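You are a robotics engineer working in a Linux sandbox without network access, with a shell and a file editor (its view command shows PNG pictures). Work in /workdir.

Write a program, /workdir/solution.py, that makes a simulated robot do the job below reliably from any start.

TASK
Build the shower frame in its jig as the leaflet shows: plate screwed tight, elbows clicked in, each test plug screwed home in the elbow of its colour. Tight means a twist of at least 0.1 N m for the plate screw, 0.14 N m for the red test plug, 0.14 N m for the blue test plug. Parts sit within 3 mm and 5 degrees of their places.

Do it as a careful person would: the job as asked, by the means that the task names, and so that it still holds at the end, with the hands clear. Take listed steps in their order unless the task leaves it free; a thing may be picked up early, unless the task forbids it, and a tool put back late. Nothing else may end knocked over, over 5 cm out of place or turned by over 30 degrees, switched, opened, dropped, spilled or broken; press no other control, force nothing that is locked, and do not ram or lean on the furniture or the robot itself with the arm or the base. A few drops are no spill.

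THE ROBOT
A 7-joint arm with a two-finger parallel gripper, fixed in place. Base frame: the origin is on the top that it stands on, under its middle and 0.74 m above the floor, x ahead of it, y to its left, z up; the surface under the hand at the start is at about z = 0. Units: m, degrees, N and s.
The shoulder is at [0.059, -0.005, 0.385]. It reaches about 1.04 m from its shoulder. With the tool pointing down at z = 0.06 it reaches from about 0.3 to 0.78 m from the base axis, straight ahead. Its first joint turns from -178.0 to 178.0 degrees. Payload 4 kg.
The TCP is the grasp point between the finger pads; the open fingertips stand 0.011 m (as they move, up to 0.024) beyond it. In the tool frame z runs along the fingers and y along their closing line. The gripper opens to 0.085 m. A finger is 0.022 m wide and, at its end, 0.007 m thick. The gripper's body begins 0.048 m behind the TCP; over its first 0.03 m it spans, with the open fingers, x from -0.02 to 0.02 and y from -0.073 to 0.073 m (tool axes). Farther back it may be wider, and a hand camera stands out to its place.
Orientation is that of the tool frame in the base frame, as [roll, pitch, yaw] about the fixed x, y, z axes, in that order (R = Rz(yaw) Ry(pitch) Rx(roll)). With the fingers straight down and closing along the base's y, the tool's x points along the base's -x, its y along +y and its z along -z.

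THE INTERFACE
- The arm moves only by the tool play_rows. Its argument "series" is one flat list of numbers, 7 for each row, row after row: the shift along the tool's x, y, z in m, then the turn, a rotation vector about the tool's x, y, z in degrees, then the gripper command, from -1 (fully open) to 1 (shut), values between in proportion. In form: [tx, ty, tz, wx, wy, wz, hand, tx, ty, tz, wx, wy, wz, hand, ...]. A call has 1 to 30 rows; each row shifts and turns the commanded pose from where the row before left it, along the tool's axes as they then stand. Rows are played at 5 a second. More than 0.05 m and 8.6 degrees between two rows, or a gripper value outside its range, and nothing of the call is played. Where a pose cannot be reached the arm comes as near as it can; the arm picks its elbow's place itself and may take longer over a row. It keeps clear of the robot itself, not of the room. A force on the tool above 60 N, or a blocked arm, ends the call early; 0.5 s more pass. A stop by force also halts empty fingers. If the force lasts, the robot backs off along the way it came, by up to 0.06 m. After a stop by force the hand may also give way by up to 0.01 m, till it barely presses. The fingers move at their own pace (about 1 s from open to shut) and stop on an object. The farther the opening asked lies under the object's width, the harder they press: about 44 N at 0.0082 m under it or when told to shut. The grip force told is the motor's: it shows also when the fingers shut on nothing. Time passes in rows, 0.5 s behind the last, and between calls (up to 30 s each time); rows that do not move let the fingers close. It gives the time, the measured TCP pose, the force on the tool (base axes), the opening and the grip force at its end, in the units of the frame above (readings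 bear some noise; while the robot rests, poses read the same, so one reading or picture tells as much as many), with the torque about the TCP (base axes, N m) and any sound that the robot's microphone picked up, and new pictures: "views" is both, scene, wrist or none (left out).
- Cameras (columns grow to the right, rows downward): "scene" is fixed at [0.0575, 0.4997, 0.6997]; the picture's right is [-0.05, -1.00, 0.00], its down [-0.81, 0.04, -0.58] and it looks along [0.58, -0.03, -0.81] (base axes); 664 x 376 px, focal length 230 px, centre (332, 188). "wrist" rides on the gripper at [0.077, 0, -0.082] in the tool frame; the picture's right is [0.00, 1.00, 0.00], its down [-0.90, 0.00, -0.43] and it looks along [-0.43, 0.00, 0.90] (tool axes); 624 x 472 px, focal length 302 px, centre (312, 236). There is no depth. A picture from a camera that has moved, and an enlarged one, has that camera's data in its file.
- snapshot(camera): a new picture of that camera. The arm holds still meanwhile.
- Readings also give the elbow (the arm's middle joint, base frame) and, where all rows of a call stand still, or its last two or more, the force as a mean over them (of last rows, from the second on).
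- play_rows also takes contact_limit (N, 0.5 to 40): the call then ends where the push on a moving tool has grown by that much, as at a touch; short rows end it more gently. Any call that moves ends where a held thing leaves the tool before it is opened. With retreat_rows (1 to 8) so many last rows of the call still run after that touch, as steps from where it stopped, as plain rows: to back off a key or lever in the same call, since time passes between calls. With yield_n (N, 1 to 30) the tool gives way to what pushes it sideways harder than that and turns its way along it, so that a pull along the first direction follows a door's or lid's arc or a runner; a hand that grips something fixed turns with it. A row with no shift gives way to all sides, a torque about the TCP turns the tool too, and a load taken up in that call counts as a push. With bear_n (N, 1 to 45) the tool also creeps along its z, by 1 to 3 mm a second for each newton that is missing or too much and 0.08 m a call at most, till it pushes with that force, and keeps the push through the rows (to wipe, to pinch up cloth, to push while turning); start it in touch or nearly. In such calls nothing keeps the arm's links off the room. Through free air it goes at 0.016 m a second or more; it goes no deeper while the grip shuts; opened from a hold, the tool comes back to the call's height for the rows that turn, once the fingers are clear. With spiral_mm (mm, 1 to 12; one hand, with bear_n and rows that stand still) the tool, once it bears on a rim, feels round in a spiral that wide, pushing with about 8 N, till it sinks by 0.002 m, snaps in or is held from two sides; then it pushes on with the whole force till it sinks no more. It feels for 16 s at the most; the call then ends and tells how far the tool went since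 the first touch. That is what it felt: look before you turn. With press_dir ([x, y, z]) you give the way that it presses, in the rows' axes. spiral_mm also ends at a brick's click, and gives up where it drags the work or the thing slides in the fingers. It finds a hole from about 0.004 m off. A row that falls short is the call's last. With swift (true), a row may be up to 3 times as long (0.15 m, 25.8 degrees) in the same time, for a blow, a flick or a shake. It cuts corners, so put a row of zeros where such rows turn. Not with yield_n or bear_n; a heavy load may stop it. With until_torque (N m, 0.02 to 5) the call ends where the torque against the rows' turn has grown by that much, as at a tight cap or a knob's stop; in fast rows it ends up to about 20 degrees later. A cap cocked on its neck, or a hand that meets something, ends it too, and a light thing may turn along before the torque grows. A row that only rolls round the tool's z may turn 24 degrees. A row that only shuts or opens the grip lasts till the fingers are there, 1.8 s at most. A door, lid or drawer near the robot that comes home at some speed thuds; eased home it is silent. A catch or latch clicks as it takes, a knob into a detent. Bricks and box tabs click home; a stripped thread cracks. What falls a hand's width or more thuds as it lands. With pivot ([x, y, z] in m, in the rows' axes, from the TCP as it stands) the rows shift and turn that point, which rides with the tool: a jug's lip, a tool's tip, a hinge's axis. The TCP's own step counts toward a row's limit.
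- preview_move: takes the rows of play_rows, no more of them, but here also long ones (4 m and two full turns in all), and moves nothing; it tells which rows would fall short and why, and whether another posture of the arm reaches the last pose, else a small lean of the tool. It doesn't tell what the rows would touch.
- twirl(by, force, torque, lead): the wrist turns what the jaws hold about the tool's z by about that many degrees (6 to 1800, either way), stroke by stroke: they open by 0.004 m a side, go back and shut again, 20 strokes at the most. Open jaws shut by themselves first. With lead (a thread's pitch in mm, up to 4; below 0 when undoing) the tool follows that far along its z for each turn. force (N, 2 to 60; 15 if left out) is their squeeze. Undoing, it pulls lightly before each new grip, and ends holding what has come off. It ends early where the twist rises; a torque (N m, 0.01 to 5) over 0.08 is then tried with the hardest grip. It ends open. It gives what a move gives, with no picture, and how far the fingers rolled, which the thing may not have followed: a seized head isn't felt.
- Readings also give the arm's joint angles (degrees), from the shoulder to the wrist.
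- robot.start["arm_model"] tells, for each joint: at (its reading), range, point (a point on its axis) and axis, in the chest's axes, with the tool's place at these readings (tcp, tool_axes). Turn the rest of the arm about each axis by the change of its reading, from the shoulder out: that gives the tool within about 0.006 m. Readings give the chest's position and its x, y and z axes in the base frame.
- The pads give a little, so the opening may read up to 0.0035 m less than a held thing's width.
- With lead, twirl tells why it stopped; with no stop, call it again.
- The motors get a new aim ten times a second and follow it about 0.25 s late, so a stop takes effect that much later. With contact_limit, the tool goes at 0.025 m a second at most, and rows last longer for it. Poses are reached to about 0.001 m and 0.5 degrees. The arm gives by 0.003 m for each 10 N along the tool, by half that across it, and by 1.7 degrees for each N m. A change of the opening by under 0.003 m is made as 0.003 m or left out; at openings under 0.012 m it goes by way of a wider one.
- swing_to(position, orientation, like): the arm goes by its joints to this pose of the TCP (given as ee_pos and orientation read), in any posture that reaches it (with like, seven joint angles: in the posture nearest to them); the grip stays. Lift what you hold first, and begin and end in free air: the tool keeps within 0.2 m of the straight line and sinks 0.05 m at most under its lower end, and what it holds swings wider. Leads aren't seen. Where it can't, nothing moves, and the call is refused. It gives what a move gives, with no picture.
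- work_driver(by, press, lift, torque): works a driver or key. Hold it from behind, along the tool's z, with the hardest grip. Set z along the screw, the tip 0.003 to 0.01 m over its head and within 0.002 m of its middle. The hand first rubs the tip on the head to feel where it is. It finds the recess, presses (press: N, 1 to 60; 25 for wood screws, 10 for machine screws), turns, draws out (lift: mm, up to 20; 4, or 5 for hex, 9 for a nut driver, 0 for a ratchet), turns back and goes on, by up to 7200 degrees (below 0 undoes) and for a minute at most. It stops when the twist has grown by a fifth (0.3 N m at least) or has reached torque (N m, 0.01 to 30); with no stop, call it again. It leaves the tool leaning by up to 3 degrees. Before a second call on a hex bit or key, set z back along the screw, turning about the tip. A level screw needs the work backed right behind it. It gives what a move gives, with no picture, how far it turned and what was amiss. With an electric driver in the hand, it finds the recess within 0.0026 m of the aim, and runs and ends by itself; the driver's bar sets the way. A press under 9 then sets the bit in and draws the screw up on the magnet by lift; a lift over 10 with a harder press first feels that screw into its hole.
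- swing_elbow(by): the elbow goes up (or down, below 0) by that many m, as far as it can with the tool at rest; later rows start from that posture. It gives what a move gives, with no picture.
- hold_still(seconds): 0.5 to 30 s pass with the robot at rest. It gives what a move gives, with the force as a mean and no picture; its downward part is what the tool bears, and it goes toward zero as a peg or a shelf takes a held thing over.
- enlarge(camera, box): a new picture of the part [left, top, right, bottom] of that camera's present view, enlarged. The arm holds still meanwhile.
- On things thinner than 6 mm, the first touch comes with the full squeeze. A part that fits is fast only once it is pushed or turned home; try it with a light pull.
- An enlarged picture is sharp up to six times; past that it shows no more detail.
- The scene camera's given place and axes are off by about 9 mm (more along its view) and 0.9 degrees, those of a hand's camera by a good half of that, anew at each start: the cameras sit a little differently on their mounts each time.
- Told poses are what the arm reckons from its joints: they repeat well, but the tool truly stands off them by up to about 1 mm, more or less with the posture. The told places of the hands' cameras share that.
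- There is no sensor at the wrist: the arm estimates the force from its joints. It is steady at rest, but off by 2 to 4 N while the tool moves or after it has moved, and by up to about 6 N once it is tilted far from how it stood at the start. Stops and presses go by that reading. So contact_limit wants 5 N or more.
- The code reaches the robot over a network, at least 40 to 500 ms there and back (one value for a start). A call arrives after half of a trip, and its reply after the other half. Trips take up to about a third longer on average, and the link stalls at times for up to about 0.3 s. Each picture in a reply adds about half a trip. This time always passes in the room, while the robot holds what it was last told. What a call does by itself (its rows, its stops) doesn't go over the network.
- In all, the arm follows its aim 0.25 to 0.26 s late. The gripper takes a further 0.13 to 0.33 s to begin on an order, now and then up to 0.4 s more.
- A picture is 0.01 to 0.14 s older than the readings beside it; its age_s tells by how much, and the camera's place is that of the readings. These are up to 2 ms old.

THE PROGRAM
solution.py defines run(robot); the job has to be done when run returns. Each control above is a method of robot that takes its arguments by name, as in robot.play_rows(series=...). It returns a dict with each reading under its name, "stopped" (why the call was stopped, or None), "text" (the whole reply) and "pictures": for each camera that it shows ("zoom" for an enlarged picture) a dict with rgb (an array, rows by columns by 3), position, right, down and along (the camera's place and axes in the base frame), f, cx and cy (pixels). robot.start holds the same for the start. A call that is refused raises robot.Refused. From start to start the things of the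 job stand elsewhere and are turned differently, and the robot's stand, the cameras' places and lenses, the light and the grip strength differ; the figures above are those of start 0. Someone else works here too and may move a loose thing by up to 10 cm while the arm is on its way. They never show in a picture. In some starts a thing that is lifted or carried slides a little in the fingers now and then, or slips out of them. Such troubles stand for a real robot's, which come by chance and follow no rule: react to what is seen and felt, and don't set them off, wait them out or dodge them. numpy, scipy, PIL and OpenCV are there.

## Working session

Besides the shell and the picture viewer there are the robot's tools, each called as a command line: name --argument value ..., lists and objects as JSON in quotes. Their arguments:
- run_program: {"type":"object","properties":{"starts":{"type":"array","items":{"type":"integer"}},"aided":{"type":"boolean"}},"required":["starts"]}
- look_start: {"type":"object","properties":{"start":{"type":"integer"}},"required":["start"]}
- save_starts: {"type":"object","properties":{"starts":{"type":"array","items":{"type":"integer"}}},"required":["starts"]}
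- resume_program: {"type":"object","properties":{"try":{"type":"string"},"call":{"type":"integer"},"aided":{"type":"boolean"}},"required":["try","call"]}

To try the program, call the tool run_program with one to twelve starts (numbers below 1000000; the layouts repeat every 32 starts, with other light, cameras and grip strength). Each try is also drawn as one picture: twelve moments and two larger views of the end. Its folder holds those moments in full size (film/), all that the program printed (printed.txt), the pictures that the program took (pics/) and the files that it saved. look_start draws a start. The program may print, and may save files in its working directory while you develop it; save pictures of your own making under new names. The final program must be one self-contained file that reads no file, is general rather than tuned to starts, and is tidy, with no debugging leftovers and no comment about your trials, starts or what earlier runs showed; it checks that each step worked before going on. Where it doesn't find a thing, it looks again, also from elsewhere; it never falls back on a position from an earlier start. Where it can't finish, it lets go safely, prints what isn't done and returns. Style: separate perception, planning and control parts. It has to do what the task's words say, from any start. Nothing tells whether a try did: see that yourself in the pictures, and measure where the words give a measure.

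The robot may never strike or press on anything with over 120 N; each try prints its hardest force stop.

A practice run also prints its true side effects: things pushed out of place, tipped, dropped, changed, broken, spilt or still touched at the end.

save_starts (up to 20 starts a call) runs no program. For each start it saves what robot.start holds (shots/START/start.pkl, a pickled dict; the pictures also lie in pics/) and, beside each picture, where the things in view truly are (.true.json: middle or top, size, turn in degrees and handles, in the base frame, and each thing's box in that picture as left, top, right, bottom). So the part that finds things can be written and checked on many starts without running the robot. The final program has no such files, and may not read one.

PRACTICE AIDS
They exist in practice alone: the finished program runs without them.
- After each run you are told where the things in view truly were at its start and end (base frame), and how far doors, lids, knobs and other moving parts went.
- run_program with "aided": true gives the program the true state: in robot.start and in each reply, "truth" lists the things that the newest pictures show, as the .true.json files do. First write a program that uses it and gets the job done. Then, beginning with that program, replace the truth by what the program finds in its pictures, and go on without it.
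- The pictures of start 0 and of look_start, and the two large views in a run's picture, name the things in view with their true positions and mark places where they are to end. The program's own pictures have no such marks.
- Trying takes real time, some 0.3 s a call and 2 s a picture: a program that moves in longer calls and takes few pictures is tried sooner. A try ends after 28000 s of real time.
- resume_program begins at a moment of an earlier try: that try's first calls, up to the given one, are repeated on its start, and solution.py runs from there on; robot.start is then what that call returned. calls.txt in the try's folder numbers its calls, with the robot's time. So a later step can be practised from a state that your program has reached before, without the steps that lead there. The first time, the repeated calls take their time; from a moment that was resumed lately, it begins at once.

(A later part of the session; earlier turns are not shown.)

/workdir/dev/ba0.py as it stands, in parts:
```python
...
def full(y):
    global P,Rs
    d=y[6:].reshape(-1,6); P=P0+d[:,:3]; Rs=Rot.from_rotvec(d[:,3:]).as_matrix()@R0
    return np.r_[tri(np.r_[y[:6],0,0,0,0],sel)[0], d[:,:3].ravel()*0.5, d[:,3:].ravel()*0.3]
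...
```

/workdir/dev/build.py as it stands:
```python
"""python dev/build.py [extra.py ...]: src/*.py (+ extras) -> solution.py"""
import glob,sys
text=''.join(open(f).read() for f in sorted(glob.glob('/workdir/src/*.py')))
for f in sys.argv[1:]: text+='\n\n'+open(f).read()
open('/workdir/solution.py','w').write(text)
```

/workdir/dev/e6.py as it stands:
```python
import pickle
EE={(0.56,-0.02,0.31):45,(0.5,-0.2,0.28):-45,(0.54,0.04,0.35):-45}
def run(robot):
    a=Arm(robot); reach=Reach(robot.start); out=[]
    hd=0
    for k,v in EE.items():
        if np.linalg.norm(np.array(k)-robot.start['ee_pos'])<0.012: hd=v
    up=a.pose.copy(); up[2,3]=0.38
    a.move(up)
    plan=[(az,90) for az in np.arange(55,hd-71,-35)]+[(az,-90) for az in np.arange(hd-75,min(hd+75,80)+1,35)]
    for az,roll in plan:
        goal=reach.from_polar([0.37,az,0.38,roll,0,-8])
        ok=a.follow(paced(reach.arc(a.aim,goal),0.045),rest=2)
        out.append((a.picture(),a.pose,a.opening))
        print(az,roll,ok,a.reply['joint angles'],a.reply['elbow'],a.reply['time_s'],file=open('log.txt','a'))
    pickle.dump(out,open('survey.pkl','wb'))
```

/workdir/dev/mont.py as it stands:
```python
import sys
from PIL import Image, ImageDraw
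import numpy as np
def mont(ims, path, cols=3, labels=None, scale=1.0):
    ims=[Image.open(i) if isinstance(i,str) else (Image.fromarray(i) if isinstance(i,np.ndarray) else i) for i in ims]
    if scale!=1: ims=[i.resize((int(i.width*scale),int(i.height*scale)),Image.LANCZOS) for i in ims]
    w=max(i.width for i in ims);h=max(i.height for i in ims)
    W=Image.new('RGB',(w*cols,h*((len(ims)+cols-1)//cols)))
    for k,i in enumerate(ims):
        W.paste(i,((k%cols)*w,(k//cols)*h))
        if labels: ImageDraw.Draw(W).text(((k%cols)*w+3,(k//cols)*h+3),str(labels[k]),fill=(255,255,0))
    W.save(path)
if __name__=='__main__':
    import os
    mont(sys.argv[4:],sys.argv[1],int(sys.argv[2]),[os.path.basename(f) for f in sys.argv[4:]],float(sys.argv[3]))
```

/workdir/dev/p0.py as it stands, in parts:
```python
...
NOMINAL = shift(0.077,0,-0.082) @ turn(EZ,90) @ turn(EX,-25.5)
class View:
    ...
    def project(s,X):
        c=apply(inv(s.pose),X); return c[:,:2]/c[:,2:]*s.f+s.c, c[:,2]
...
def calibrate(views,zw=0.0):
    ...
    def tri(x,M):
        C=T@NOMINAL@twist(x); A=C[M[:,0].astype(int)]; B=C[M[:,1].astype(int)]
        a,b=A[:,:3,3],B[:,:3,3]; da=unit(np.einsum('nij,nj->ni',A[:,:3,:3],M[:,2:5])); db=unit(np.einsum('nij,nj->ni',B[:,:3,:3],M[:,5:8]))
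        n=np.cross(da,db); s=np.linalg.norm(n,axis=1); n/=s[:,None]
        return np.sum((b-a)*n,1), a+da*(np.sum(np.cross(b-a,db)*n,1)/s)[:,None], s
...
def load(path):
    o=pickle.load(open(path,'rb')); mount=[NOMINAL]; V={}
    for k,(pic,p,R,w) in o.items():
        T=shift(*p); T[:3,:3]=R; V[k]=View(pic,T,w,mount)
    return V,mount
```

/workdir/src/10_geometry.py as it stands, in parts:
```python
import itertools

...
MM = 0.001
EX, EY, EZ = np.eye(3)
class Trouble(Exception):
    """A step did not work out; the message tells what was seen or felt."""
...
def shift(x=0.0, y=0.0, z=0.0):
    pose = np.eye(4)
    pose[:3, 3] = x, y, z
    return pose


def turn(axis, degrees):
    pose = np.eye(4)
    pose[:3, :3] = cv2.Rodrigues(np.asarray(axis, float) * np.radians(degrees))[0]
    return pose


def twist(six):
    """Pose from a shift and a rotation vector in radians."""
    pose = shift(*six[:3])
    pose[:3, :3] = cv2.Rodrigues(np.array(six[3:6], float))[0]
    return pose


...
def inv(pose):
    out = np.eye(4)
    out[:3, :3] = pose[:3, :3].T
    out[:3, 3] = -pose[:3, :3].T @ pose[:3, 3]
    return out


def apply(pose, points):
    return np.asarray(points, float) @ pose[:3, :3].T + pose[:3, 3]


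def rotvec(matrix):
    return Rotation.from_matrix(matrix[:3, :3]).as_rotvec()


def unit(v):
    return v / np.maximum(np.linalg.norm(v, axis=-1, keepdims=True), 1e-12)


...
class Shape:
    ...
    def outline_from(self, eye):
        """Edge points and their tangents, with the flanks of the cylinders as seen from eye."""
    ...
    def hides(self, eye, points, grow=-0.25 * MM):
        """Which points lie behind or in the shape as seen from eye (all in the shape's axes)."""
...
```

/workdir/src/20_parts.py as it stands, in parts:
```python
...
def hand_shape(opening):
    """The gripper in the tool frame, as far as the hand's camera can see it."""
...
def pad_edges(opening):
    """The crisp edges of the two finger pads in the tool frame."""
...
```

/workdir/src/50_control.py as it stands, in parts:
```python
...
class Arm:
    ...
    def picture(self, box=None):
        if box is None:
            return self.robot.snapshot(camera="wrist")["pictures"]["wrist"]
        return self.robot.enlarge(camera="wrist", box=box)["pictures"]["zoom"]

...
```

```bash
cd /workdir/dev && cat ../runs/009_start53/log.txt && cat > t2.py <<'E'
from p0 import *
ims=[]
for n in (32,34,36,53):
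    o=pickle.load(open(f'../runs/009_start{n}/survey.pkl','rb')); mount=[NOMINAL]
    S=[View(p,T,w,mount) for p,T,w in o]
    mount[0],X=calibrate(S)
    gx,gy=np.meshgrid(np.arange(0.95,-0.25,-0.003),np.arange(0.9,-0.7,-0.003),indexing='ij'); st=[]
    for v in S:
        uv,z=v.project(np.c_[gx.ravel(),gy.ravel(),0*gx.ravel()+0.02]); uv=uv.reshape(gx.shape+(2,)).astype(np.float32)
        im=cv2.remap(v.rgb,uv[...,0],uv[...,1],1).astype(float); bad=(z.reshape(gx.shape)<0.1)|(uv[...,0]<0)|(uv[...,0]>623)|(uv[...,1]<0)|(uv[...,1]>440)|((uv[...,1]>280)&(abs(uv[...,0]-318)>95)); im[bad]=np.nan; st.append(im)
    ims.append(np.nan_to_num(np.nanmedian(st,0)).astype(np.uint8))
mont(ims,'/tmp/a.png',2)
E
python t2.py 2>&1 | grep -v -i warn
```

```text
55 90 True [26.7, 6.4, -30.9, 106.2, 4.1, 60.2, 86.3] [0.102, 0.014, 0.8031] 11.9
20 90 True [6.6, 5.5, -14.2, 106.4, 1.4, 60.4, 88.5] [0.099, -0.0011, 0.8041] 15.2
-15 90 True [-12.9, 4.6, 2.8, 107.3, -0.6, 59.9, 90.9] [0.092, -0.0131, 0.8041] 18.2
-50 90 True [-32.2, 4.7, 20.0, 107.5, -2.4, 60.4, 92.9] [0.0879, -0.0241, 0.8041] 21.4
-75 -90 True [-34.1, 5.1, 45.0, 108.2, -4.4, 60.3, -84.5] [0.0912, -0.03, 0.8039] 28.4
-40 -90 True [-14.7, 4.6, 27.9, 107.8, -2.9, 60.2, -86.5] [0.0939, -0.015, 0.8041] 31.6
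-5 -90 True [4.4, 4.8, 10.7, 107.1, -1.4, 60.4, -88.6] [0.097, -0.0031, 0.8039] 34.7
30 -90 True [23.4, 5.3, -6.6, 106.5, 0.6, 60.5, -90.3] [0.0969, 0.0101, 0.8042] 37.8
65 -90 True [43.0, 6.1, -23.8, 106.1, 3.1, 60.5, -92.8] [0.095, 0.0239, 0.804] 40.9
  return _methods._mean(a, axis=axis, dtype=dtype,
  ret = ret.dtype.type(ret / rcount)
  ims.append(np.nan_to_num(np.nanmedian(st,0)).astype(np.uint8))
cal 888 [ 1.397  5.631 -9.746] [ 0.136 -0.314  0.344] 0.42753588644842555 z nan
cal 908 [ -3.691  32.953 -59.12 ] [ 0.221  0.101 -0.253] 0.43152630858215746 z nan
cal 622 [   2.535   54.338 -104.674] [ 0.127 -0.7    0.612] 0.6243963036069924 z nan
cal 918 [ -3.865  20.732 -36.941] [-0.007 -0.296  0.358] 0.43695576339708714 z nan
```

```bash
cd /workdir && sed -i 's/\[0.37,az,0.38,roll,0,-8\]/[0.36,az,0.36,roll,0 if roll>0 else -18,-10]/' dev/e6.py && python dev/build.py dev/e6.py && cat > src/30_perception.py <<'E'


# =============================================================================
# Perception: pictures of the hand's camera, and shapes fitted to their edges
# =============================================================================

class Camera:
    """The hand's camera and its place in the tool frame, which is told only roughly."""

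    def __init__(self):
        self.mount = shift(0.077, 0, -0.082) @ turn(EZ, 90) @ turn(EX, -25.5)

    def calibrate(self, views):
        """Corrects the mount from overlapping views and the finger pads. Returns the bench's height."""
        pairs = match_features(views)
        tools = np.array([view.tool for view in views])
        first, second = tools[pairs[:, 0].astype(int)], tools[pairs[:, 1].astype(int)]

        def meet(change):
            a, b = first @ self.mount @ twist(change), second @ self.mount @ twist(change)
            ray_a = unit(np.einsum("nij,nj->ni", a[:, :3, :3], pairs[:, 2:5]))
            ray_b = unit(np.einsum("nij,nj->ni", b[:, :3, :3], pairs[:, 5:8]))
            across, base = np.cross(ray_a, ray_b), b[:, :3, 3] - a[:, :3, 3]
            sine = np.linalg.norm(across, axis=1).clip(1e-6)
            reach = np.sum(np.cross(base, ray_b) * across, axis=1) / sine ** 2
            return np.sum(base * across, axis=1) / sine, a[:, 2, 3] + reach * ray_a[:, 2], sine

        def adjust(slack):
            miss, height, sine = meet(np.zeros(6))
            use = (np.abs(miss) < 0.03) & (sine > 0.15) & (np.abs(height - 0.1) < 0.2)
            if use.sum() < 30:
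                raise Trouble("too few features to calibrate the hand's camera")
            found = least_squares(lambda x: np.r_[meet(x)[0][use], x[:3] * 0.3 * MM / slack], np.zeros(6),
                                  loss="cauchy", f_scale=0.7 * MM, x_scale=0.01)
            self.mount = self.mount @ twist(found.x)

        adjust(0.02)
        middle = np.median([view.rgb for view in views], axis=0).astype(np.uint8)
        fingers = View(dict(views[0].picture, rgb=middle), np.eye(4), views[0].opening, self)
        for slack in (6 * MM, 1 * MM):
            pads = fit(pad_edges(fingers.opening), np.eye(4), [fingers], (slack, slack, slack, 0, 0, 0), free=True)
            self.mount = inv(pads.pose) @ self.mount
            if slack > 1 * MM:
                adjust(0.02 * MM)
        miss, height, sine = meet(np.zeros(6))
        return float(np.median(height[(np.abs(miss) < 1.5 * MM) & (sine > 0.3) & (np.abs(height) < 6 * MM)]))


class View:
    """A picture with the state of the hand when it was taken."""

    def __init__(self, picture, tool, opening, camera):
        self.picture, self.tool, self.opening, self.camera = picture, tool, opening, camera
        self.rgb = np.asarray(picture["rgb"], np.uint8)
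        self.focal, self.centre = picture["f"], np.array([picture["cx"], picture["cy"]]) - 0.5
        self.size = np.array(self.rgb.shape[1::-1])
        self.tone = cv2.GaussianBlur(np.sqrt(self.rgb.astype(np.float32) + 10), (0, 0), 0.7)
        self.hand = hand_shape(opening)

    @property
    def pose(self):
        return self.tool @ self.camera.mount

    def project(self, points):
        """Pixels and depths of points in the base frame."""
        local = apply(inv(self.pose), points)
        depth = local[:, 2].clip(min=1e-3)
        return local[:, :2] / depth[:, None] * self.focal + self.centre, depth

    def rays(self, pixels):
        """Directions through pixels, in the camera's axes."""
        return np.c_[(np.asarray(pixels) - self.centre) / self.focal, np.ones(len(pixels))]

    def shows(self, points, others=()):
        """Which points lie in the picture and behind neither the hand nor one of the (shape, pose) pairs."""
        pixels, depth = self.project(points)
        seen = (depth > 0.02) & np.all((pixels > 3) & (pixels < self.size - 4), axis=1)
        eye = self.pose[:3, 3]
        for shape, pose, grow in [(self.hand, self.tool, 1 * MM)] + [(*other, -0.25 * MM) for other in others]:
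            seen[seen] = ~shape.hides(apply(inv(pose), eye), apply(inv(pose), points[seen]), grow)
        return seen

    def open_pixels(self):
        """A mask of the pixels that the hand leaves free."""
        mask = np.full(self.rgb.shape[:2], 255, np.uint8)
        for corners in self.hand.corners:
            hull = cv2.convexHull(self.project(apply(self.tool, corners))[0].clip(-5000, 5000).astype(np.int32))
            cv2.fillConvexPoly(mask, hull, 0)
        return cv2.erode(mask, np.ones((9, 9), np.uint8))

    def edges_across(self, pixels, normals, reach):
        """Offsets (in pixels) and strengths (0 to 1) of the edges that cross each normal."""
        steps = np.arange(-reach - 2, reach + 3, dtype=np.float32)
        profile = 0
        for aside in (-1.5, 0, 1.5):
            at = (pixels + aside * normals[:, ::-1] * (-1, 1))[:, None] + steps[:, None] * normals[:, None]
            profile = profile + cv2.remap(self.tone, at.astype(np.float32), None, cv2.INTER_LINEAR,
                                          borderMode=cv2.BORDER_REPLICATE) / 3
        slope = np.linalg.norm(profile[:, 2:] - profile[:, :-2], axis=2)
        before, here, after = slope[:, :-2], slope[:, 1:-1], slope[:, 2:]
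        peak = (here > before) & (here >= after)
        offsets = steps[2:-2] + peak * 0.5 * (before - after) / np.where(peak, before - 2 * here + after, -1)
        strengths = peak * here ** 2 / (here ** 2 + 0.6 ** 2)
        best = np.argsort(-strengths, axis=1)[:, :12]
        pad = ((0, 0), (0, 12 - best.shape[1]))
        return np.pad(np.take_along_axis(offsets, best, 1), pad), np.pad(np.take_along_axis(strengths, best, 1), pad)


def match_features(views):
    """Rows of two view numbers and the two rays along which they see the same spot."""
    sift, found, pairs = cv2.SIFT_create(1800, contrastThreshold=0.01, enable_precise_upscale=True), [], []
    for view in views:
        spots, codes = sift.detectAndCompute(cv2.cvtColor(view.rgb, cv2.COLOR_RGB2GRAY), view.open_pixels())
        found.append((view.rays([spot.pt for spot in spots]), codes))
    for i, j in itertools.combinations(range(len(views)), 2):
        for best, second in cv2.BFMatcher().knnMatch(found[i][1], found[j][1], k=2):
            if best.distance < 0.72 * second.distance:
                pairs.append((i, j, *found[i][0][best.queryIdx], *found[j][0][best.trainIdx]))
    return np.array(pairs).reshape(-1, 8)


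Fit = collections.namedtuple("Fit", "pose support count")


def gather_edges(shape, pose, views, frame, reach, others, free):
    """For each edge point in sight: its motion per change of the frame, nearby edges, and a pixel's size."""
    rows = []
    for view in views:
        eye = apply(inv(pose), view.pose[:3, 3])
        points, tangents = shape.outline_from(eye)
        seen = ~shape.hides(eye, points)
        points, tangents = apply(pose, points[seen]), tangents[seen] @ pose[:3, :3].T
        seen = np.ones(len(points), bool) if free else view.shows(points, others)
        sight = unit(points - view.pose[:3, 3])
        seen &= np.linalg.norm(np.cross(sight, tangents), axis=1) > 0.3
        if seen.sum() < 3:
            continue
        points, normals = points[seen], unit(np.cross(sight[seen], tangents[seen]))
        pixels, depth = view.project(points)
        along = unit(view.project(points + 0.1 * MM * tangents[seen])[0] - pixels)
        across = along[:, ::-1] * (-1, 1)
        pixel = 0.1 * MM / np.sum((view.project(points + 0.1 * MM * normals)[0] - pixels) * across, axis=1)
        across, pixel = across * np.sign(pixel)[:, None], np.abs(pixel)
        offsets, strengths = view.edges_across(pixels, across, int(np.clip(reach / np.median(pixel), 4, 90)))
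        motion = np.c_[normals @ frame[:3, :3], np.cross(points - frame[:3, 3], normals) @ frame[:3, :3]]
        rows.append((motion, offsets * pixel[:, None], strengths, pixel))
    return [np.concatenate(part) for part in zip(*rows)]


def search_grid(motion, offsets, strengths, slack, levers, blur):
    """The change within the slack that lays the most edge points on edges."""
    pick = np.unique(np.linspace(0, len(motion) - 1, 500).astype(int))
    counts = np.where(slack * levers > blur, np.ceil(slack * levers / blur), 0).astype(int)
    grid = np.array(list(itertools.product(*[np.linspace(-s, s, 2 * n + 1) if n else [0]
                                             for s, n in zip(slack, counts)])), np.float32)
    moved = grid @ motion[pick].T.astype(np.float32) / (blur / 2)
    half = int(np.abs(moved).max()) + 1
    apart = (offsets[pick, None, :] - (np.arange(-half, half + 1) * blur / 2)[None, :, None]) / blur
    table = (strengths[pick, None, :] * np.exp(-0.5 * apart ** 2)).max(2).astype(np.float32)
    scores = table[np.arange(len(pick)), (moved + half + 0.5).astype(np.int32)].mean(1)
    return grid[np.argmax(scores - 0.004 * np.sum((grid / slack.clip(1e-9)) ** 2, axis=1))].astype(float)


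def fit(shape, pose, views, slack, others=(), frame=None, free=False):
    """Moves a shape till its edges lie on those in the views.

    slack tells how far it may be off: three shifts and three turns (degrees) in the frame, which is the
    shape's own unless given. The support is the share of the edge points in sight that found an edge.
    """
    frame = pose if frame is None else frame
    slack = np.r_[slack[:3], np.radians(slack[3:])]
    arms = apply(inv(frame) @ pose, shape.points)
    levers = np.r_[1, 1, 1, [np.delete(np.abs(arms), i, 1).max() for i in range(3)]]
    loose, total, window = slack > 0, np.zeros(6), slack.copy()
    for _ in range(6):
        place = frame @ twist(total)
        span = np.linalg.norm(window * levers)
        edges = gather_edges(shape, place @ inv(frame) @ pose, views, place, span + 1 * MM, others, free)
        if not edges:
            return Fit(pose, 0.0, 0)
        motion, offsets, strengths, pixel = edges
        fine = np.hypot(0.7 * pixel, 0.15 * MM)
        wide = np.sort(window * levers)[::-1]
        blur = max(np.median(fine), wide[0] / 12, wide[3], np.prod(wide[:3]) ** (1 / 3) / 9)
        change = search_grid(motion, offsets, strengths, window, levers, blur)
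        for width in np.geomspace(blur, blur / 3, 6):
            width = np.maximum(fine, width)
            pull = strengths * np.exp(-0.5 * ((offsets - (motion @ change)[:, None]) / width[:, None]) ** 2)
            nearest = np.take_along_axis(offsets, pull.argmax(1)[:, None], 1)[:, 0]
            weights, prior = pull.max(1) / width ** 2 / 4, 1 / slack[loose] ** 2
            normal = motion[:, loose].T @ (motion[:, loose] * weights[:, None]) + np.diag(prior)
            change[loose] = np.linalg.solve(normal, motion[:, loose].T @ (weights * nearest) - prior * total[loose])
        total += change
        if blur <= np.median(fine) and np.abs(change * levers).max() < np.median(fine):
            break
        window = np.minimum(window, (2.5 * blur if blur > np.median(fine) else 0) / levers)
    return Fit(frame @ twist(total) @ inv(frame) @ pose, float(pull.max(1).mean()), len(pixel))
E
sed -i 's/^import itertools/import collections\nimport itertools/' src/10_geometry.py && python dev/build.py dev/e6.py && python -c "import solution"
```

```text
(no output)
```

run_program --starts '[64,66,38,42,62,56]'

```text
start 64: the program ran to its end; ended at 31 s after 19 calls; force stops 0; side effects: none; picture: runs/010_start64/film.png
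truly, at the start (base frame, m): housed stud middle [0.274, 0.603, 0.032], turned -19.0 degrees; housed stud middle [0.362, -0.053, 0.032], turned -180.0 degrees; drilled noggin middle [0.423, 0.498, 0.016], turned 1.0 degrees; clip noggin middle [0.234, 0.396, 0.029], turned 174.0 degrees; mixer plate middle [0.467, 0.235, 0.01], turned -97.0 degrees; plate screw middle [0.569, -0.085, 0.004], turned -20.0 degrees; red elbow tail middle [0.206, -0.218, 0.02], turned -88.0 degrees; red test plug middle [0.39, -0.211, 0.019], turned -92.0 degrees; blue elbow tail middle [0.214, -0.143, 0.02], turned -99.0 degrees; blue test plug middle [0.475, -0.167, 0.019], turned -16.0 degrees
truly, at the end (base frame, m): housed stud middle [0.274, 0.603, 0.032], turned -19.0 degrees; housed stud middle [0.362, -0.053, 0.032], turned -180.0 degrees; drilled noggin middle [0.423, 0.498, 0.016], turned 1.0 degrees; clip noggin middle [0.234, 0.396, 0.029], turned 174.0 degrees; mixer plate middle [0.467, 0.235, 0.01], turned -97.0 degrees; red elbow tail middle [0.206, -0.218, 0.02], turned -88.0 degrees; red test plug middle [0.39, -0.211, 0.019], turned -92.0 degrees; blue elbow tail middle [0.214, -0.143, 0.02], turned -99.0 degrees; blue test plug middle [0.475, -0.167, 0.019], turned -16.0 degrees

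start 66: the program ran to its end; ended at 31 s after 19 calls; force stops 0; side effects: none; picture: runs/010_start66/film.png
truly, at the start (base frame, m): housed stud middle [0.078, 0.391, 0.032], turned -147.0 degrees; housed stud middle [0.47, -0.155, 0.032], turned 39.0 degrees; drilled noggin middle [0.224, 0.38, 0.016], turned 40.0 degrees; clip noggin middle [0.239, 0.267, 0.029], turned -133.0 degrees; mixer plate middle [0.454, 0.213, 0.01], turned -52.0 degrees; plate screw middle [0.748, 0.039, 0.004], turned -133.0 degrees; red elbow tail middle [0.582, -0.28, 0.02], turned -48.0 degrees; red test plug middle [0.732, -0.085, 0.019], turned -139.0 degrees; plate screw middle [0.654, -0.07, 0.004], turned 126.0 degrees; blue elbow tail middle [0.555, -0.196, 0.02], turned -57.0 degrees; blue test plug middle [0.816, -0.068, 0.019], turned 157.0 degrees; leaflet middle [0.615, 0.283, 0.133], turned -45.0 degrees
truly, at the end (base frame, m): housed stud middle [0.078, 0.391, 0.032], turned -147.0 degrees; drilled noggin middle [0.224, 0.38, 0.016], turned 40.0 degrees; clip noggin middle [0.239, 0.267, 0.029], turned -133.0 degrees; mixer plate middle [0.454, 0.213, 0.01], turned -52.0 degrees; red test plug middle [0.732, -0.085, 0.019], turned -139.0 degrees; blue test plug middle [0.816, -0.068, 0.019], turned 157.0 degrees

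start 38: the program ran to its end; ended at 29 s after 19 calls; force stops 0; side effects: none; picture: runs/010_start38/film.png
truly, at the start (base frame, m): housed stud middle [0.394, 0.715, 0.032], turned -165.0 degrees; housed stud middle [0.294, 0.045, 0.032], turned 9.0 degrees; drilled noggin middle [0.237, 0.588, 0.016], turned -2.0 degrees; clip noggin middle [0.298, 0.502, 0.029], turned 4.0 degrees; mixer plate middle [0.465, 0.316, 0.01], turned -97.0 degrees; plate screw middle [0.488, 0.067, 0.004], turned -137.0 degrees; red elbow tail middle [0.278, -0.116, 0.02], turned -85.0 degrees; red test plug middle [0.507, -0.017, 0.019], turned 117.0 degrees; plate screw middle [0.436, -0.008, 0.004], turned -107.0 degrees; blue elbow tail middle [0.258, -0.036, 0.02], turned -86.0 degrees; blue test plug middle [0.531, -0.124, 0.019], turned 49.0 degrees; leaflet middle [0.63, 0.309, 0.133], turned -89.0 degrees
truly, at the end (base frame, m): housed stud middle [0.394, 0.715, 0.032], turned -165.0 degrees; housed stud middle [0.294, 0.045, 0.032], turned 9.0 degrees; drilled noggin middle [0.237, 0.588, 0.016], turned -2.0 degrees; clip noggin middle [0.298, 0.502, 0.029], turned 4.0 degrees; mixer plate middle [0.465, 0.316, 0.01], turned -97.0 degrees; red elbow tail middle [0.278, -0.116, 0.02], turned -85.0 degrees; red test plug middle [0.507, -0.017, 0.019], turned 117.0 degrees; blue elbow tail middle [0.258, -0.036, 0.02], turned -86.0 degrees; blue test plug middle [0.531, -0.124, 0.019], turned 49.0 degrees

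start 42: the program ran to its end; ended at 41 s after 20 calls; force stops 0; side effects: none; picture: runs/010_start42/film.png
truly, at the start (base frame, m): housed stud middle [0.092, 0.612, 0.032], turned 11.0 degrees; housed stud middle [0.26, -0.081, 0.032], turned 2.0 degrees; drilled noggin middle [0.388, 0.489, 0.016], turned 4.0 degrees; clip noggin middle [0.258, 0.401, 0.029], turned 179.0 degrees; mixer plate middle [0.454, 0.236, 0.01], turned -87.0 degrees; plate screw middle [0.406, -0.024, 0.004], turned 28.0 degrees; red elbow tail middle [0.203, -0.216, 0.02], turned -97.0 degrees; red test plug middle [0.585, -0.189, 0.019], turned -97.0 degrees; plate screw middle [0.489, -0.038, 0.004], turned 68.0 degrees; blue elbow tail middle [0.27, -0.145, 0.02], turned -88.0 degrees; blue test plug middle [0.52, -0.276, 0.019], turned 61.0 degrees; leaflet middle [0.616, 0.195, 0.133], turned -91.0 degrees
truly, at the end (base frame, m): housed stud middle [0.092, 0.612, 0.032], turned 11.0 degrees; housed stud middle [0.26, -0.081, 0.032], turned 2.0 degrees; drilled noggin middle [0.388, 0.489, 0.016], turned 4.0 degrees; clip noggin middle [0.258, 0.401, 0.029], turned 179.0 degrees; mixer plate middle [0.454, 0.236, 0.01], turned -87.0 degrees; red elbow tail middle [0.203, -0.216, 0.02], turned -97.0 degrees; red test plug middle [0.585, -0.189, 0.019], turned -97.0 degrees; blue elbow tail middle [0.27, -0.145, 0.02], turned -88.0 degrees; blue test plug middle [0.52, -0.276, 0.019], turned 61.0 degrees

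start 62: the program ran to its end; ended at 29 s after 19 calls; force stops 0; side effects: none; picture: runs/010_start62/film.png
truly, at the start (base frame, m): housed stud middle [0.58, 0.378, 0.032], turned 94.0 degrees; housed stud middle [0.199, -0.228, 0.032], turned -35.0 degrees; drilled noggin middle [0.568, 0.202, 0.016], turned -44.0 degrees; clip noggin middle [0.459, 0.199, 0.029], turned -49.0 degrees; mixer plate middle [0.502, -0.097, 0.01], turned -132.0 degrees; plate screw middle [0.137, -0.393, 0.004], turned -93.0 degrees; red elbow tail middle [0.01, -0.257, 0.02], turned -136.0 degrees; red test plug middle [0.244, -0.384, 0.019], turned 26.0 degrees; blue elbow tail middle [0.074, -0.227, 0.02], turned -127.0 degrees; blue test plug middle [0.233, -0.478, 0.019], turned 47.0 degrees; leaflet middle [0.568, -0.252, 0.133], turned -135.0 degrees
truly, at the end (base frame, m): housed stud middle [0.58, 0.378, 0.032], turned 94.0 degrees; housed stud middle [0.199, -0.228, 0.032], turned -35.0 degrees; drilled noggin middle [0.568, 0.202, 0.016], turned -44.0 degrees; clip noggin middle [0.459, 0.199, 0.029], turned -49.0 degrees; mixer plate middle [0.502, -0.097, 0.01], turned -132.0 degrees; plate screw middle [0.137, -0.393, 0.004], turned -93.0 degrees; red elbow tail middle [0.01, -0.257, 0.02], turned -136.0 degrees; red test plug middle [0.244, -0.384, 0.019], turned 26.0 degrees; blue elbow tail middle [0.074, -0.227, 0.02], turned -127.0 degrees; blue test plug middle [0.233, -0.478, 0.019], turned 47.0 degrees

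start 56: the program ran to its end; ended at 38 s after 20 calls; force stops 0; side effects: none; picture: runs/010_start56/film.png
truly, at the start (base frame, m): housed stud middle [0.117, 0.359, 0.032], turned 94.0 degrees; housed stud middle [0.179, -0.271, 0.032], turned 3.0 degrees; drilled noggin middle [0.345, 0.309, 0.016], turned -7.0 degrees; clip noggin middle [0.269, 0.183, 0.029], turned -4.0 degrees; mixer plate middle [0.463, 0.006, 0.01], turned -86.0 degrees; plate screw middle [0.512, -0.222, 0.004], turned 47.0 degrees; red elbow tail middle [0.239, -0.417, 0.02], turned -93.0 degrees; red test plug middle [0.443, -0.28, 0.019], turned -61.0 degrees; plate screw middle [0.509, -0.261, 0.004], turned 159.0 degrees; blue elbow tail middle [0.287, -0.332, 0.02], turned -90.0 degrees; blue test plug middle [0.48, -0.346, 0.019], turned 44.0 degrees; orange screwdriver middle [0.42, -0.516, 0.015], turned -3.0 degrees; leaflet middle [0.635, -0.005, 0.133], turned -90.0 degrees
truly, at the end (base frame, m): housed stud middle [0.117, 0.359, 0.032], turned 94.0 degrees; housed stud middle [0.179, -0.271, 0.032], turned 3.0 degrees; drilled noggin middle [0.345, 0.309, 0.016], turned -7.0 degrees; clip noggin middle [0.269, 0.183, 0.029], turned -4.0 degrees; mixer plate middle [0.463, 0.006, 0.01], turned -86.0 degrees; red elbow tail middle [0.239, -0.417, 0.02], turned -93.0 degrees; red test plug middle [0.443, -0.28, 0.019], turned -61.0 degrees; blue elbow tail middle [0.287, -0.332, 0.02], turned -90.0 degrees; blue test plug middle [0.48, -0.346, 0.019], turned 44.0 degrees
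```

```bash
cd /workdir/dev && cat > S.py <<'E'
import glob,pickle,time,sys,json
exec(''.join(open(f).read() for f in sorted(glob.glob('/workdir/src/*.py'))))
from mont import mont
np.set_printoptions(suppress=True,linewidth=170,precision=2)
def survey_of(path,cache={}):
    import os
    cam=Camera(); V=[View(p,T,w,cam) for p,T,w in pickle.load(open(path+'/survey.pkl','rb'))]
    if os.path.exists(path+'/cal.pkl'): cam.mount,z=pickle.load(open(path+'/cal.pkl','rb'))
    else: z=cam.calibrate(V); pickle.dump((cam.mount,z),open(path+'/cal.pkl','wb'))
    return V,z
def overlay(v,items,others=(),free=False):
    im=np.ascontiguousarray(v.rgb.copy())
    for sh,pose in items:
        eye=apply(inv(pose),v.pose[:3,3]); P,T=sh.outline_from(eye); P=apply(pose,P[~sh.hides(eye,P)])
        uv=v.project(P)[0]; ok=v.shows(P,others) if not free else np.all((uv>3)&(uv<v.size-4),1)
        for p in uv[ok]: im[int(round(p[1])),int(round(p[0]))]=(0,255,0); im[int(round(p[1])),int(round(p[0]))+1]=(0,255,0)
    return im
def truth(n):
    T=[]
    for c in ('scene','wrist'):
        for t in json.load(open(f'/workdir/shots/{n%32}/pics/000_{c}.true.json'))['things']:
            if not any(t['name']==u['name'] and t['centre']==u['centre'] for u in T): T.append(t)
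    return T
E
cat > t3.py <<'E'
from S import *
ims=[]
for path in sorted(glob.glob('../runs/010_*')):
    cam=Camera(); N=cam.mount.copy(); V=[View(p,T,w,cam) for p,T,w in pickle.load(open(path+'/survey.pkl','rb'))]
    t=time.time(); z=cam.calibrate(V); D=inv(N)@cam.mount
    middle=np.median([v.rgb for v in V],axis=0).astype(np.uint8); f=View(dict(V[0].picture,rgb=middle),np.eye(4),V[0].opening,cam)
    r=fit(pad_edges(f.opening),np.eye(4),[f],(.001,.001,.001,0,0,0),free=True)
    r2=fit(pad_edges(f.opening),np.eye(4),[f],(.001,.001,.001,1,1,1),free=True)
    print(path[-7:],D[:3,3]*1e3,np.degrees(rotvec(D)),'z',round(z*1e3,2),'pads',round(r.support,2),r.count,'6dof',r2.pose[:3,3]*1e3,np.degrees(rotvec(r2.pose)),round(time.time()-t,1),f.opening)
    im=overlay(f,[(pad_edges(f.opening),np.eye(4))],free=True); im[f.open_pixels()==0,2]+=40
    ims.append(im[240:])
mont(ims,'/tmp/a.png',2)
E
python t3.py
```

```text
start38 [ 1.13 -0.12 -4.72] [ 0.09 -0.07  0.26] z -0.23 pads 0.93 248 6dof [-0.03 -0.01 -0.05] [ 0.05 -0.15 -0.02] 1.2 0.0853
start42 [ -5.65   4.79 -19.51] [-0.16 -0.3   0.52] z nan pads 0.22 248 6dof [1.31 0.43 0.94] [ 0.81 -0.63 -0.02] 1.5 0.0851
start56 [2.46 5.03 0.63] [ 0.02 -0.59  0.19] z 0.47 pads 0.95 248 6dof [ 0.01 -0.03 -0.02] [-0.02 -0.02 -0.06] 1.4 0.0853
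start62 [-3.38 -2.93  4.99] [-0.31 -0.47  0.05] z -0.29 pads 0.88 248 6dof [-0.04  0.02 -0.09] [ 0.03 -0.22  0.08] 1.4 0.0852
start64 [-2.1   1.83  5.45] [-0.15 -0.22 -0.26] z -0.34 pads 0.96 248 6dof [-0.   -0.01 -0.  ] [-0.02 -0.01 -0.01] 1.3 0.0853
start66 [-3.51 -1.43  2.33] [-0.28 -0.06 -0.06] z 4.82 pads 0.68 248 6dof [0.   0.08 0.33] [-0.   -0.06  0.16] 1.5 0.0852
numpy/_core/fromnumeric.py:3860: RuntimeWarning: Mean of empty slice.
  return _methods._mean(a, axis=axis, dtype=dtype,
numpy/_core/_methods.py:144: RuntimeWarning: invalid value encountered in scalar divide
  ret = ret.dtype.type(ret / rcount)
```

```bash
cd /workdir/dev && cat > t3b.py <<'E'
from S import *
for path in sorted(glob.glob('../runs/010_*'))+sorted(glob.glob('../runs/009_*')):
    cam=Camera(); N=cam.mount.copy(); V=[View(p,T,w,cam) for p,T,w in pickle.load(open(path+'/survey.pkl','rb'))]
    middle=np.median([v.rgb for v in V],axis=0).astype(np.uint8); f=View(dict(V[0].picture,rgb=middle),np.eye(4),V[0].opening,cam)
    t=time.time(); best=[]
    for d in (-21,-14,-7,0,7,14,21):
        cam.mount=N@shift(0,0,d*MM)
        r=fit(pad_edges(f.opening),np.eye(4),[f],(.015,.015,.005,0,0,0),frame=cam.mount,free=True)
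        best.append((r.support,d,inv(r.pose)@cam.mount))
    s,d,cam.mount=max(best,key=lambda b:b[0])
    print(path[-7:],[round(b[0],2) for b in best],(inv(N)@cam.mount)[:3,3]*1e3,round(time.time()-t,1), len(match_features(V)))
E
python t3b.py
```

```text
start38 [0.17, 0.5, 0.88, 0.88, 0.73, 0.29, 0.35] [ 0.74 -0.28 -4.64] 0.4 1361
start42 [0.19, 0.36, 0.38, 0.77, 0.77, 0.42, 0.28] [-7.63 -3.19  1.78] 0.3 1552
start56 [0.24, 0.25, 0.48, 0.93, 0.93, 0.73, 0.26] [1.14 4.98 0.62] 0.3 1372
start62 [0.23, 0.18, 0.32, 0.83, 0.84, 0.84, 0.44] [-4.31 -2.49  4.98] 0.4 2307
start64 [0.18, 0.19, 0.47, 0.88, 0.88, 0.87, 0.46] [-2.24  1.91  5.66] 0.3 1916
start66 [0.17, 0.38, 0.82, 0.82, 0.82, 0.26, 0.26] [-3.59  1.56 -3.2 ] 0.4 1784
start32 [0.2, 0.24, 0.42, 0.8, 0.8, 0.8, 0.35] [ 0.56 -0.88  3.28] 0.4 1828
start34 [0.2, 0.21, 0.62, 0.92, 0.92, 0.3, 0.3] [-2.88  1.64  0.57] 0.3 1888
start36 [0.23, 0.19, 0.37, 0.91, 0.91, 0.71, 0.32] [ 0.85 -1.83  3.47] 0.4 1548
start53 [0.15, 0.16, 0.39, 0.85, 0.85, 0.85, 0.42] [-4.69  0.1   4.37] 0.3 2128
```

```bash
cd /workdir && python - <<'E'
s=open('src/30_perception.py').read()
a=s.index('    def calibrate('); b=s.index('class View:')
s=s[:a]+'''    def calibrate(self, views):
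        """Corrects the mount from the finger pads and from overlapping views. Returns the bench's height."""
        middle = np.median([view.rgb for view in views], axis=0).astype(np.uint8)
        fingers = View(dict(views[0].picture, rgb=middle), np.eye(4), views[0].opening, self)
        pads = pad_edges(fingers.opening)

        def shift_to_pads(starts, slack):
            fits = [fit(pads, shift(*(start * self.mount[:3, 2])), [fingers], (*slack, 0, 0, 0),
                        frame=self.mount, free=True) for start in starts]
            best = max(fits, key=lambda found: found.support)
            if best.support < 0.5:
                raise Trouble("the finger pads don't show clearly enough to calibrate the camera")
            self.mount = inv(best.pose) @ self.mount

        def meet(rotation):
            a, b = (tools[pairs[:, i].astype(int)] @ twist([0, 0, 0, *rotation]) @ self.mount for i in (0, 1))
            ray_a = unit(np.einsum("nij,nj->ni", a[:, :3, :3], pairs[:, 2:5]))
            ray_b = unit(np.einsum("nij,nj->ni", b[:, :3, :3], pairs[:, 5:8]))
            across, base = np.cross(ray_a, ray_b), b[:, :3, 3] - a[:, :3, 3]
            sine = np.linalg.norm(across, axis=1).clip(1e-6)
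            reach = np.sum(np.cross(base, ray_b) * across, axis=1) / sine ** 2
            return np.sum(base * across, axis=1) / sine, a[:, 2, 3] + reach * ray_a[:, 2], sine

        shift_to_pads(np.arange(-30, 31, 6) * MM, (0.018, 0.018, 0.005))
        tools, pairs = np.array([view.tool for view in views]), match_features(views)
        miss, height, sine = meet(np.zeros(3))
        pairs = pairs[(np.abs(miss) < 0.03) & (sine > 0.2) & (np.abs(height - 0.1) < 0.2)]
        if len(pairs) < 30:
            raise Trouble("too few features to calibrate the camera")
        for _ in range(2):
            found = least_squares(lambda x: meet(x)[0], np.zeros(3), loss="cauchy", f_scale=0.7 * MM, x_scale=0.01)
            self.mount = twist([0, 0, 0, *found.x]) @ self.mount
            shift_to_pads([0], (MM, MM, MM))
        miss, height, _ = meet(np.zeros(3))
        return float(np.median(np.r_[0, height[(np.abs(miss) < 1.5 * MM) & (np.abs(height) < 4 * MM)]]))


'''+s[b:]
open('src/30_perception.py','w').write(s)
E
cd dev && sed -i "s#sorted(glob.glob('../runs/010_\*')):#sorted(glob.glob('../runs/010_*'))+sorted(glob.glob('../runs/009_*')):#; s/mont(ims,/mont(ims[:4],/" t3.py && python t3.py
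```

```text
start38 [ 1.03 -0.11 -4.73] [ 0.09 -0.01  0.26] z -0.1 pads 0.93 248 6dof [-0.03 -0.01 -0.05] [-0.   -0.14 -0.03] 1.6 0.0853
start42 [-5.69 -3.95  2.35] [-0.16 -0.44  1.04] z 0.06 pads 0.92 248 6dof [-0.02 -0.   -0.04] [-0.   -0.1  -0.01] 1.7 0.0851
start56 [2.5  5.03 0.65] [ 0.02 -0.61  0.19] z 0.43 pads 0.95 248 6dof [-0.   -0.03 -0.01] [-0.   -0.02 -0.06] 1.4 0.0853
start62 [-3.38 -2.94  4.98] [-0.31 -0.48  0.04] z -0.38 pads 0.88 248 6dof [-0.03  0.02 -0.09] [ 0.04 -0.22  0.07] 2.0 0.0852
start64 [-2.07  1.83  5.45] [-0.15 -0.23 -0.26] z -0.36 pads 0.96 248 6dof [-0. -0. -0.] [-0.01 -0.01 -0.01] 1.6 0.0853
start66 [-3.81  1.35 -3.26] [-0.19  0.01 -0.21] z -1.05 pads 0.87 248 6dof [-0.02  0.02 -0.06] [-0.08 -0.15  0.03] 2.0 0.0852
start32 [ 1.55 -0.62  3.19] [ 0.17 -0.33  0.34] z -0.4 pads 0.83 248 6dof [-0.05 -0.01 -0.12] [-0.03 -0.31 -0.04] 1.7 0.0852
start34 [-3.14  1.92  0.51] [ 0.17  0.02 -0.23] z 0.46 pads 0.92 248 6dof [-0.02 -0.06 -0.03] [ 0.01 -0.08 -0.16] 1.8 0.0853
start36 [ 2.72 -1.89  3.65] [-0.02 -0.69  0.55] z 1.55 pads 0.87 248 6dof [-0.03  0.18  0.12] [-0.01 -0.12  0.46] 1.7 0.0852
start53 [-3.73  0.09  4.3 ] [ 0.02 -0.33  0.34] z -0.35 pads 0.86 248 6dof [-0.04  0.04 -0.13] [ 0.02 -0.31  0.12] 1.7 0.0852
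```

```bash
cd /workdir/dev && cat > t4.py <<'E'
from S import *
import warnings; warnings.simplefilter('ignore')
ims=[]
for path in sorted(glob.glob('../runs/010_*')):
    V,z0=survey_of(path)
    gx,gy=np.meshgrid(np.arange(0.95,-0.2,-0.003),np.arange(0.85,-0.65,-0.003),indexing='ij'); st=[]
    for v in V:
        uv,z=v.project(np.c_[gx.ravel(),gy.ravel(),0*gx.ravel()+0.02]); uv=uv.reshape(gx.shape+(2,)).astype(np.float32)
        im=cv2.remap(v.rgb,uv,None,1).astype(float); im[cv2.remap(v.open_pixels(),uv,None,0)==0]=np.nan; st.append(im)
    ims.append(np.nan_to_num(np.nanmedian(st,0)).astype(np.uint8))
mont(ims,'/tmp/a.png',3)
E
python t4.py
```

```text
(no output)
```

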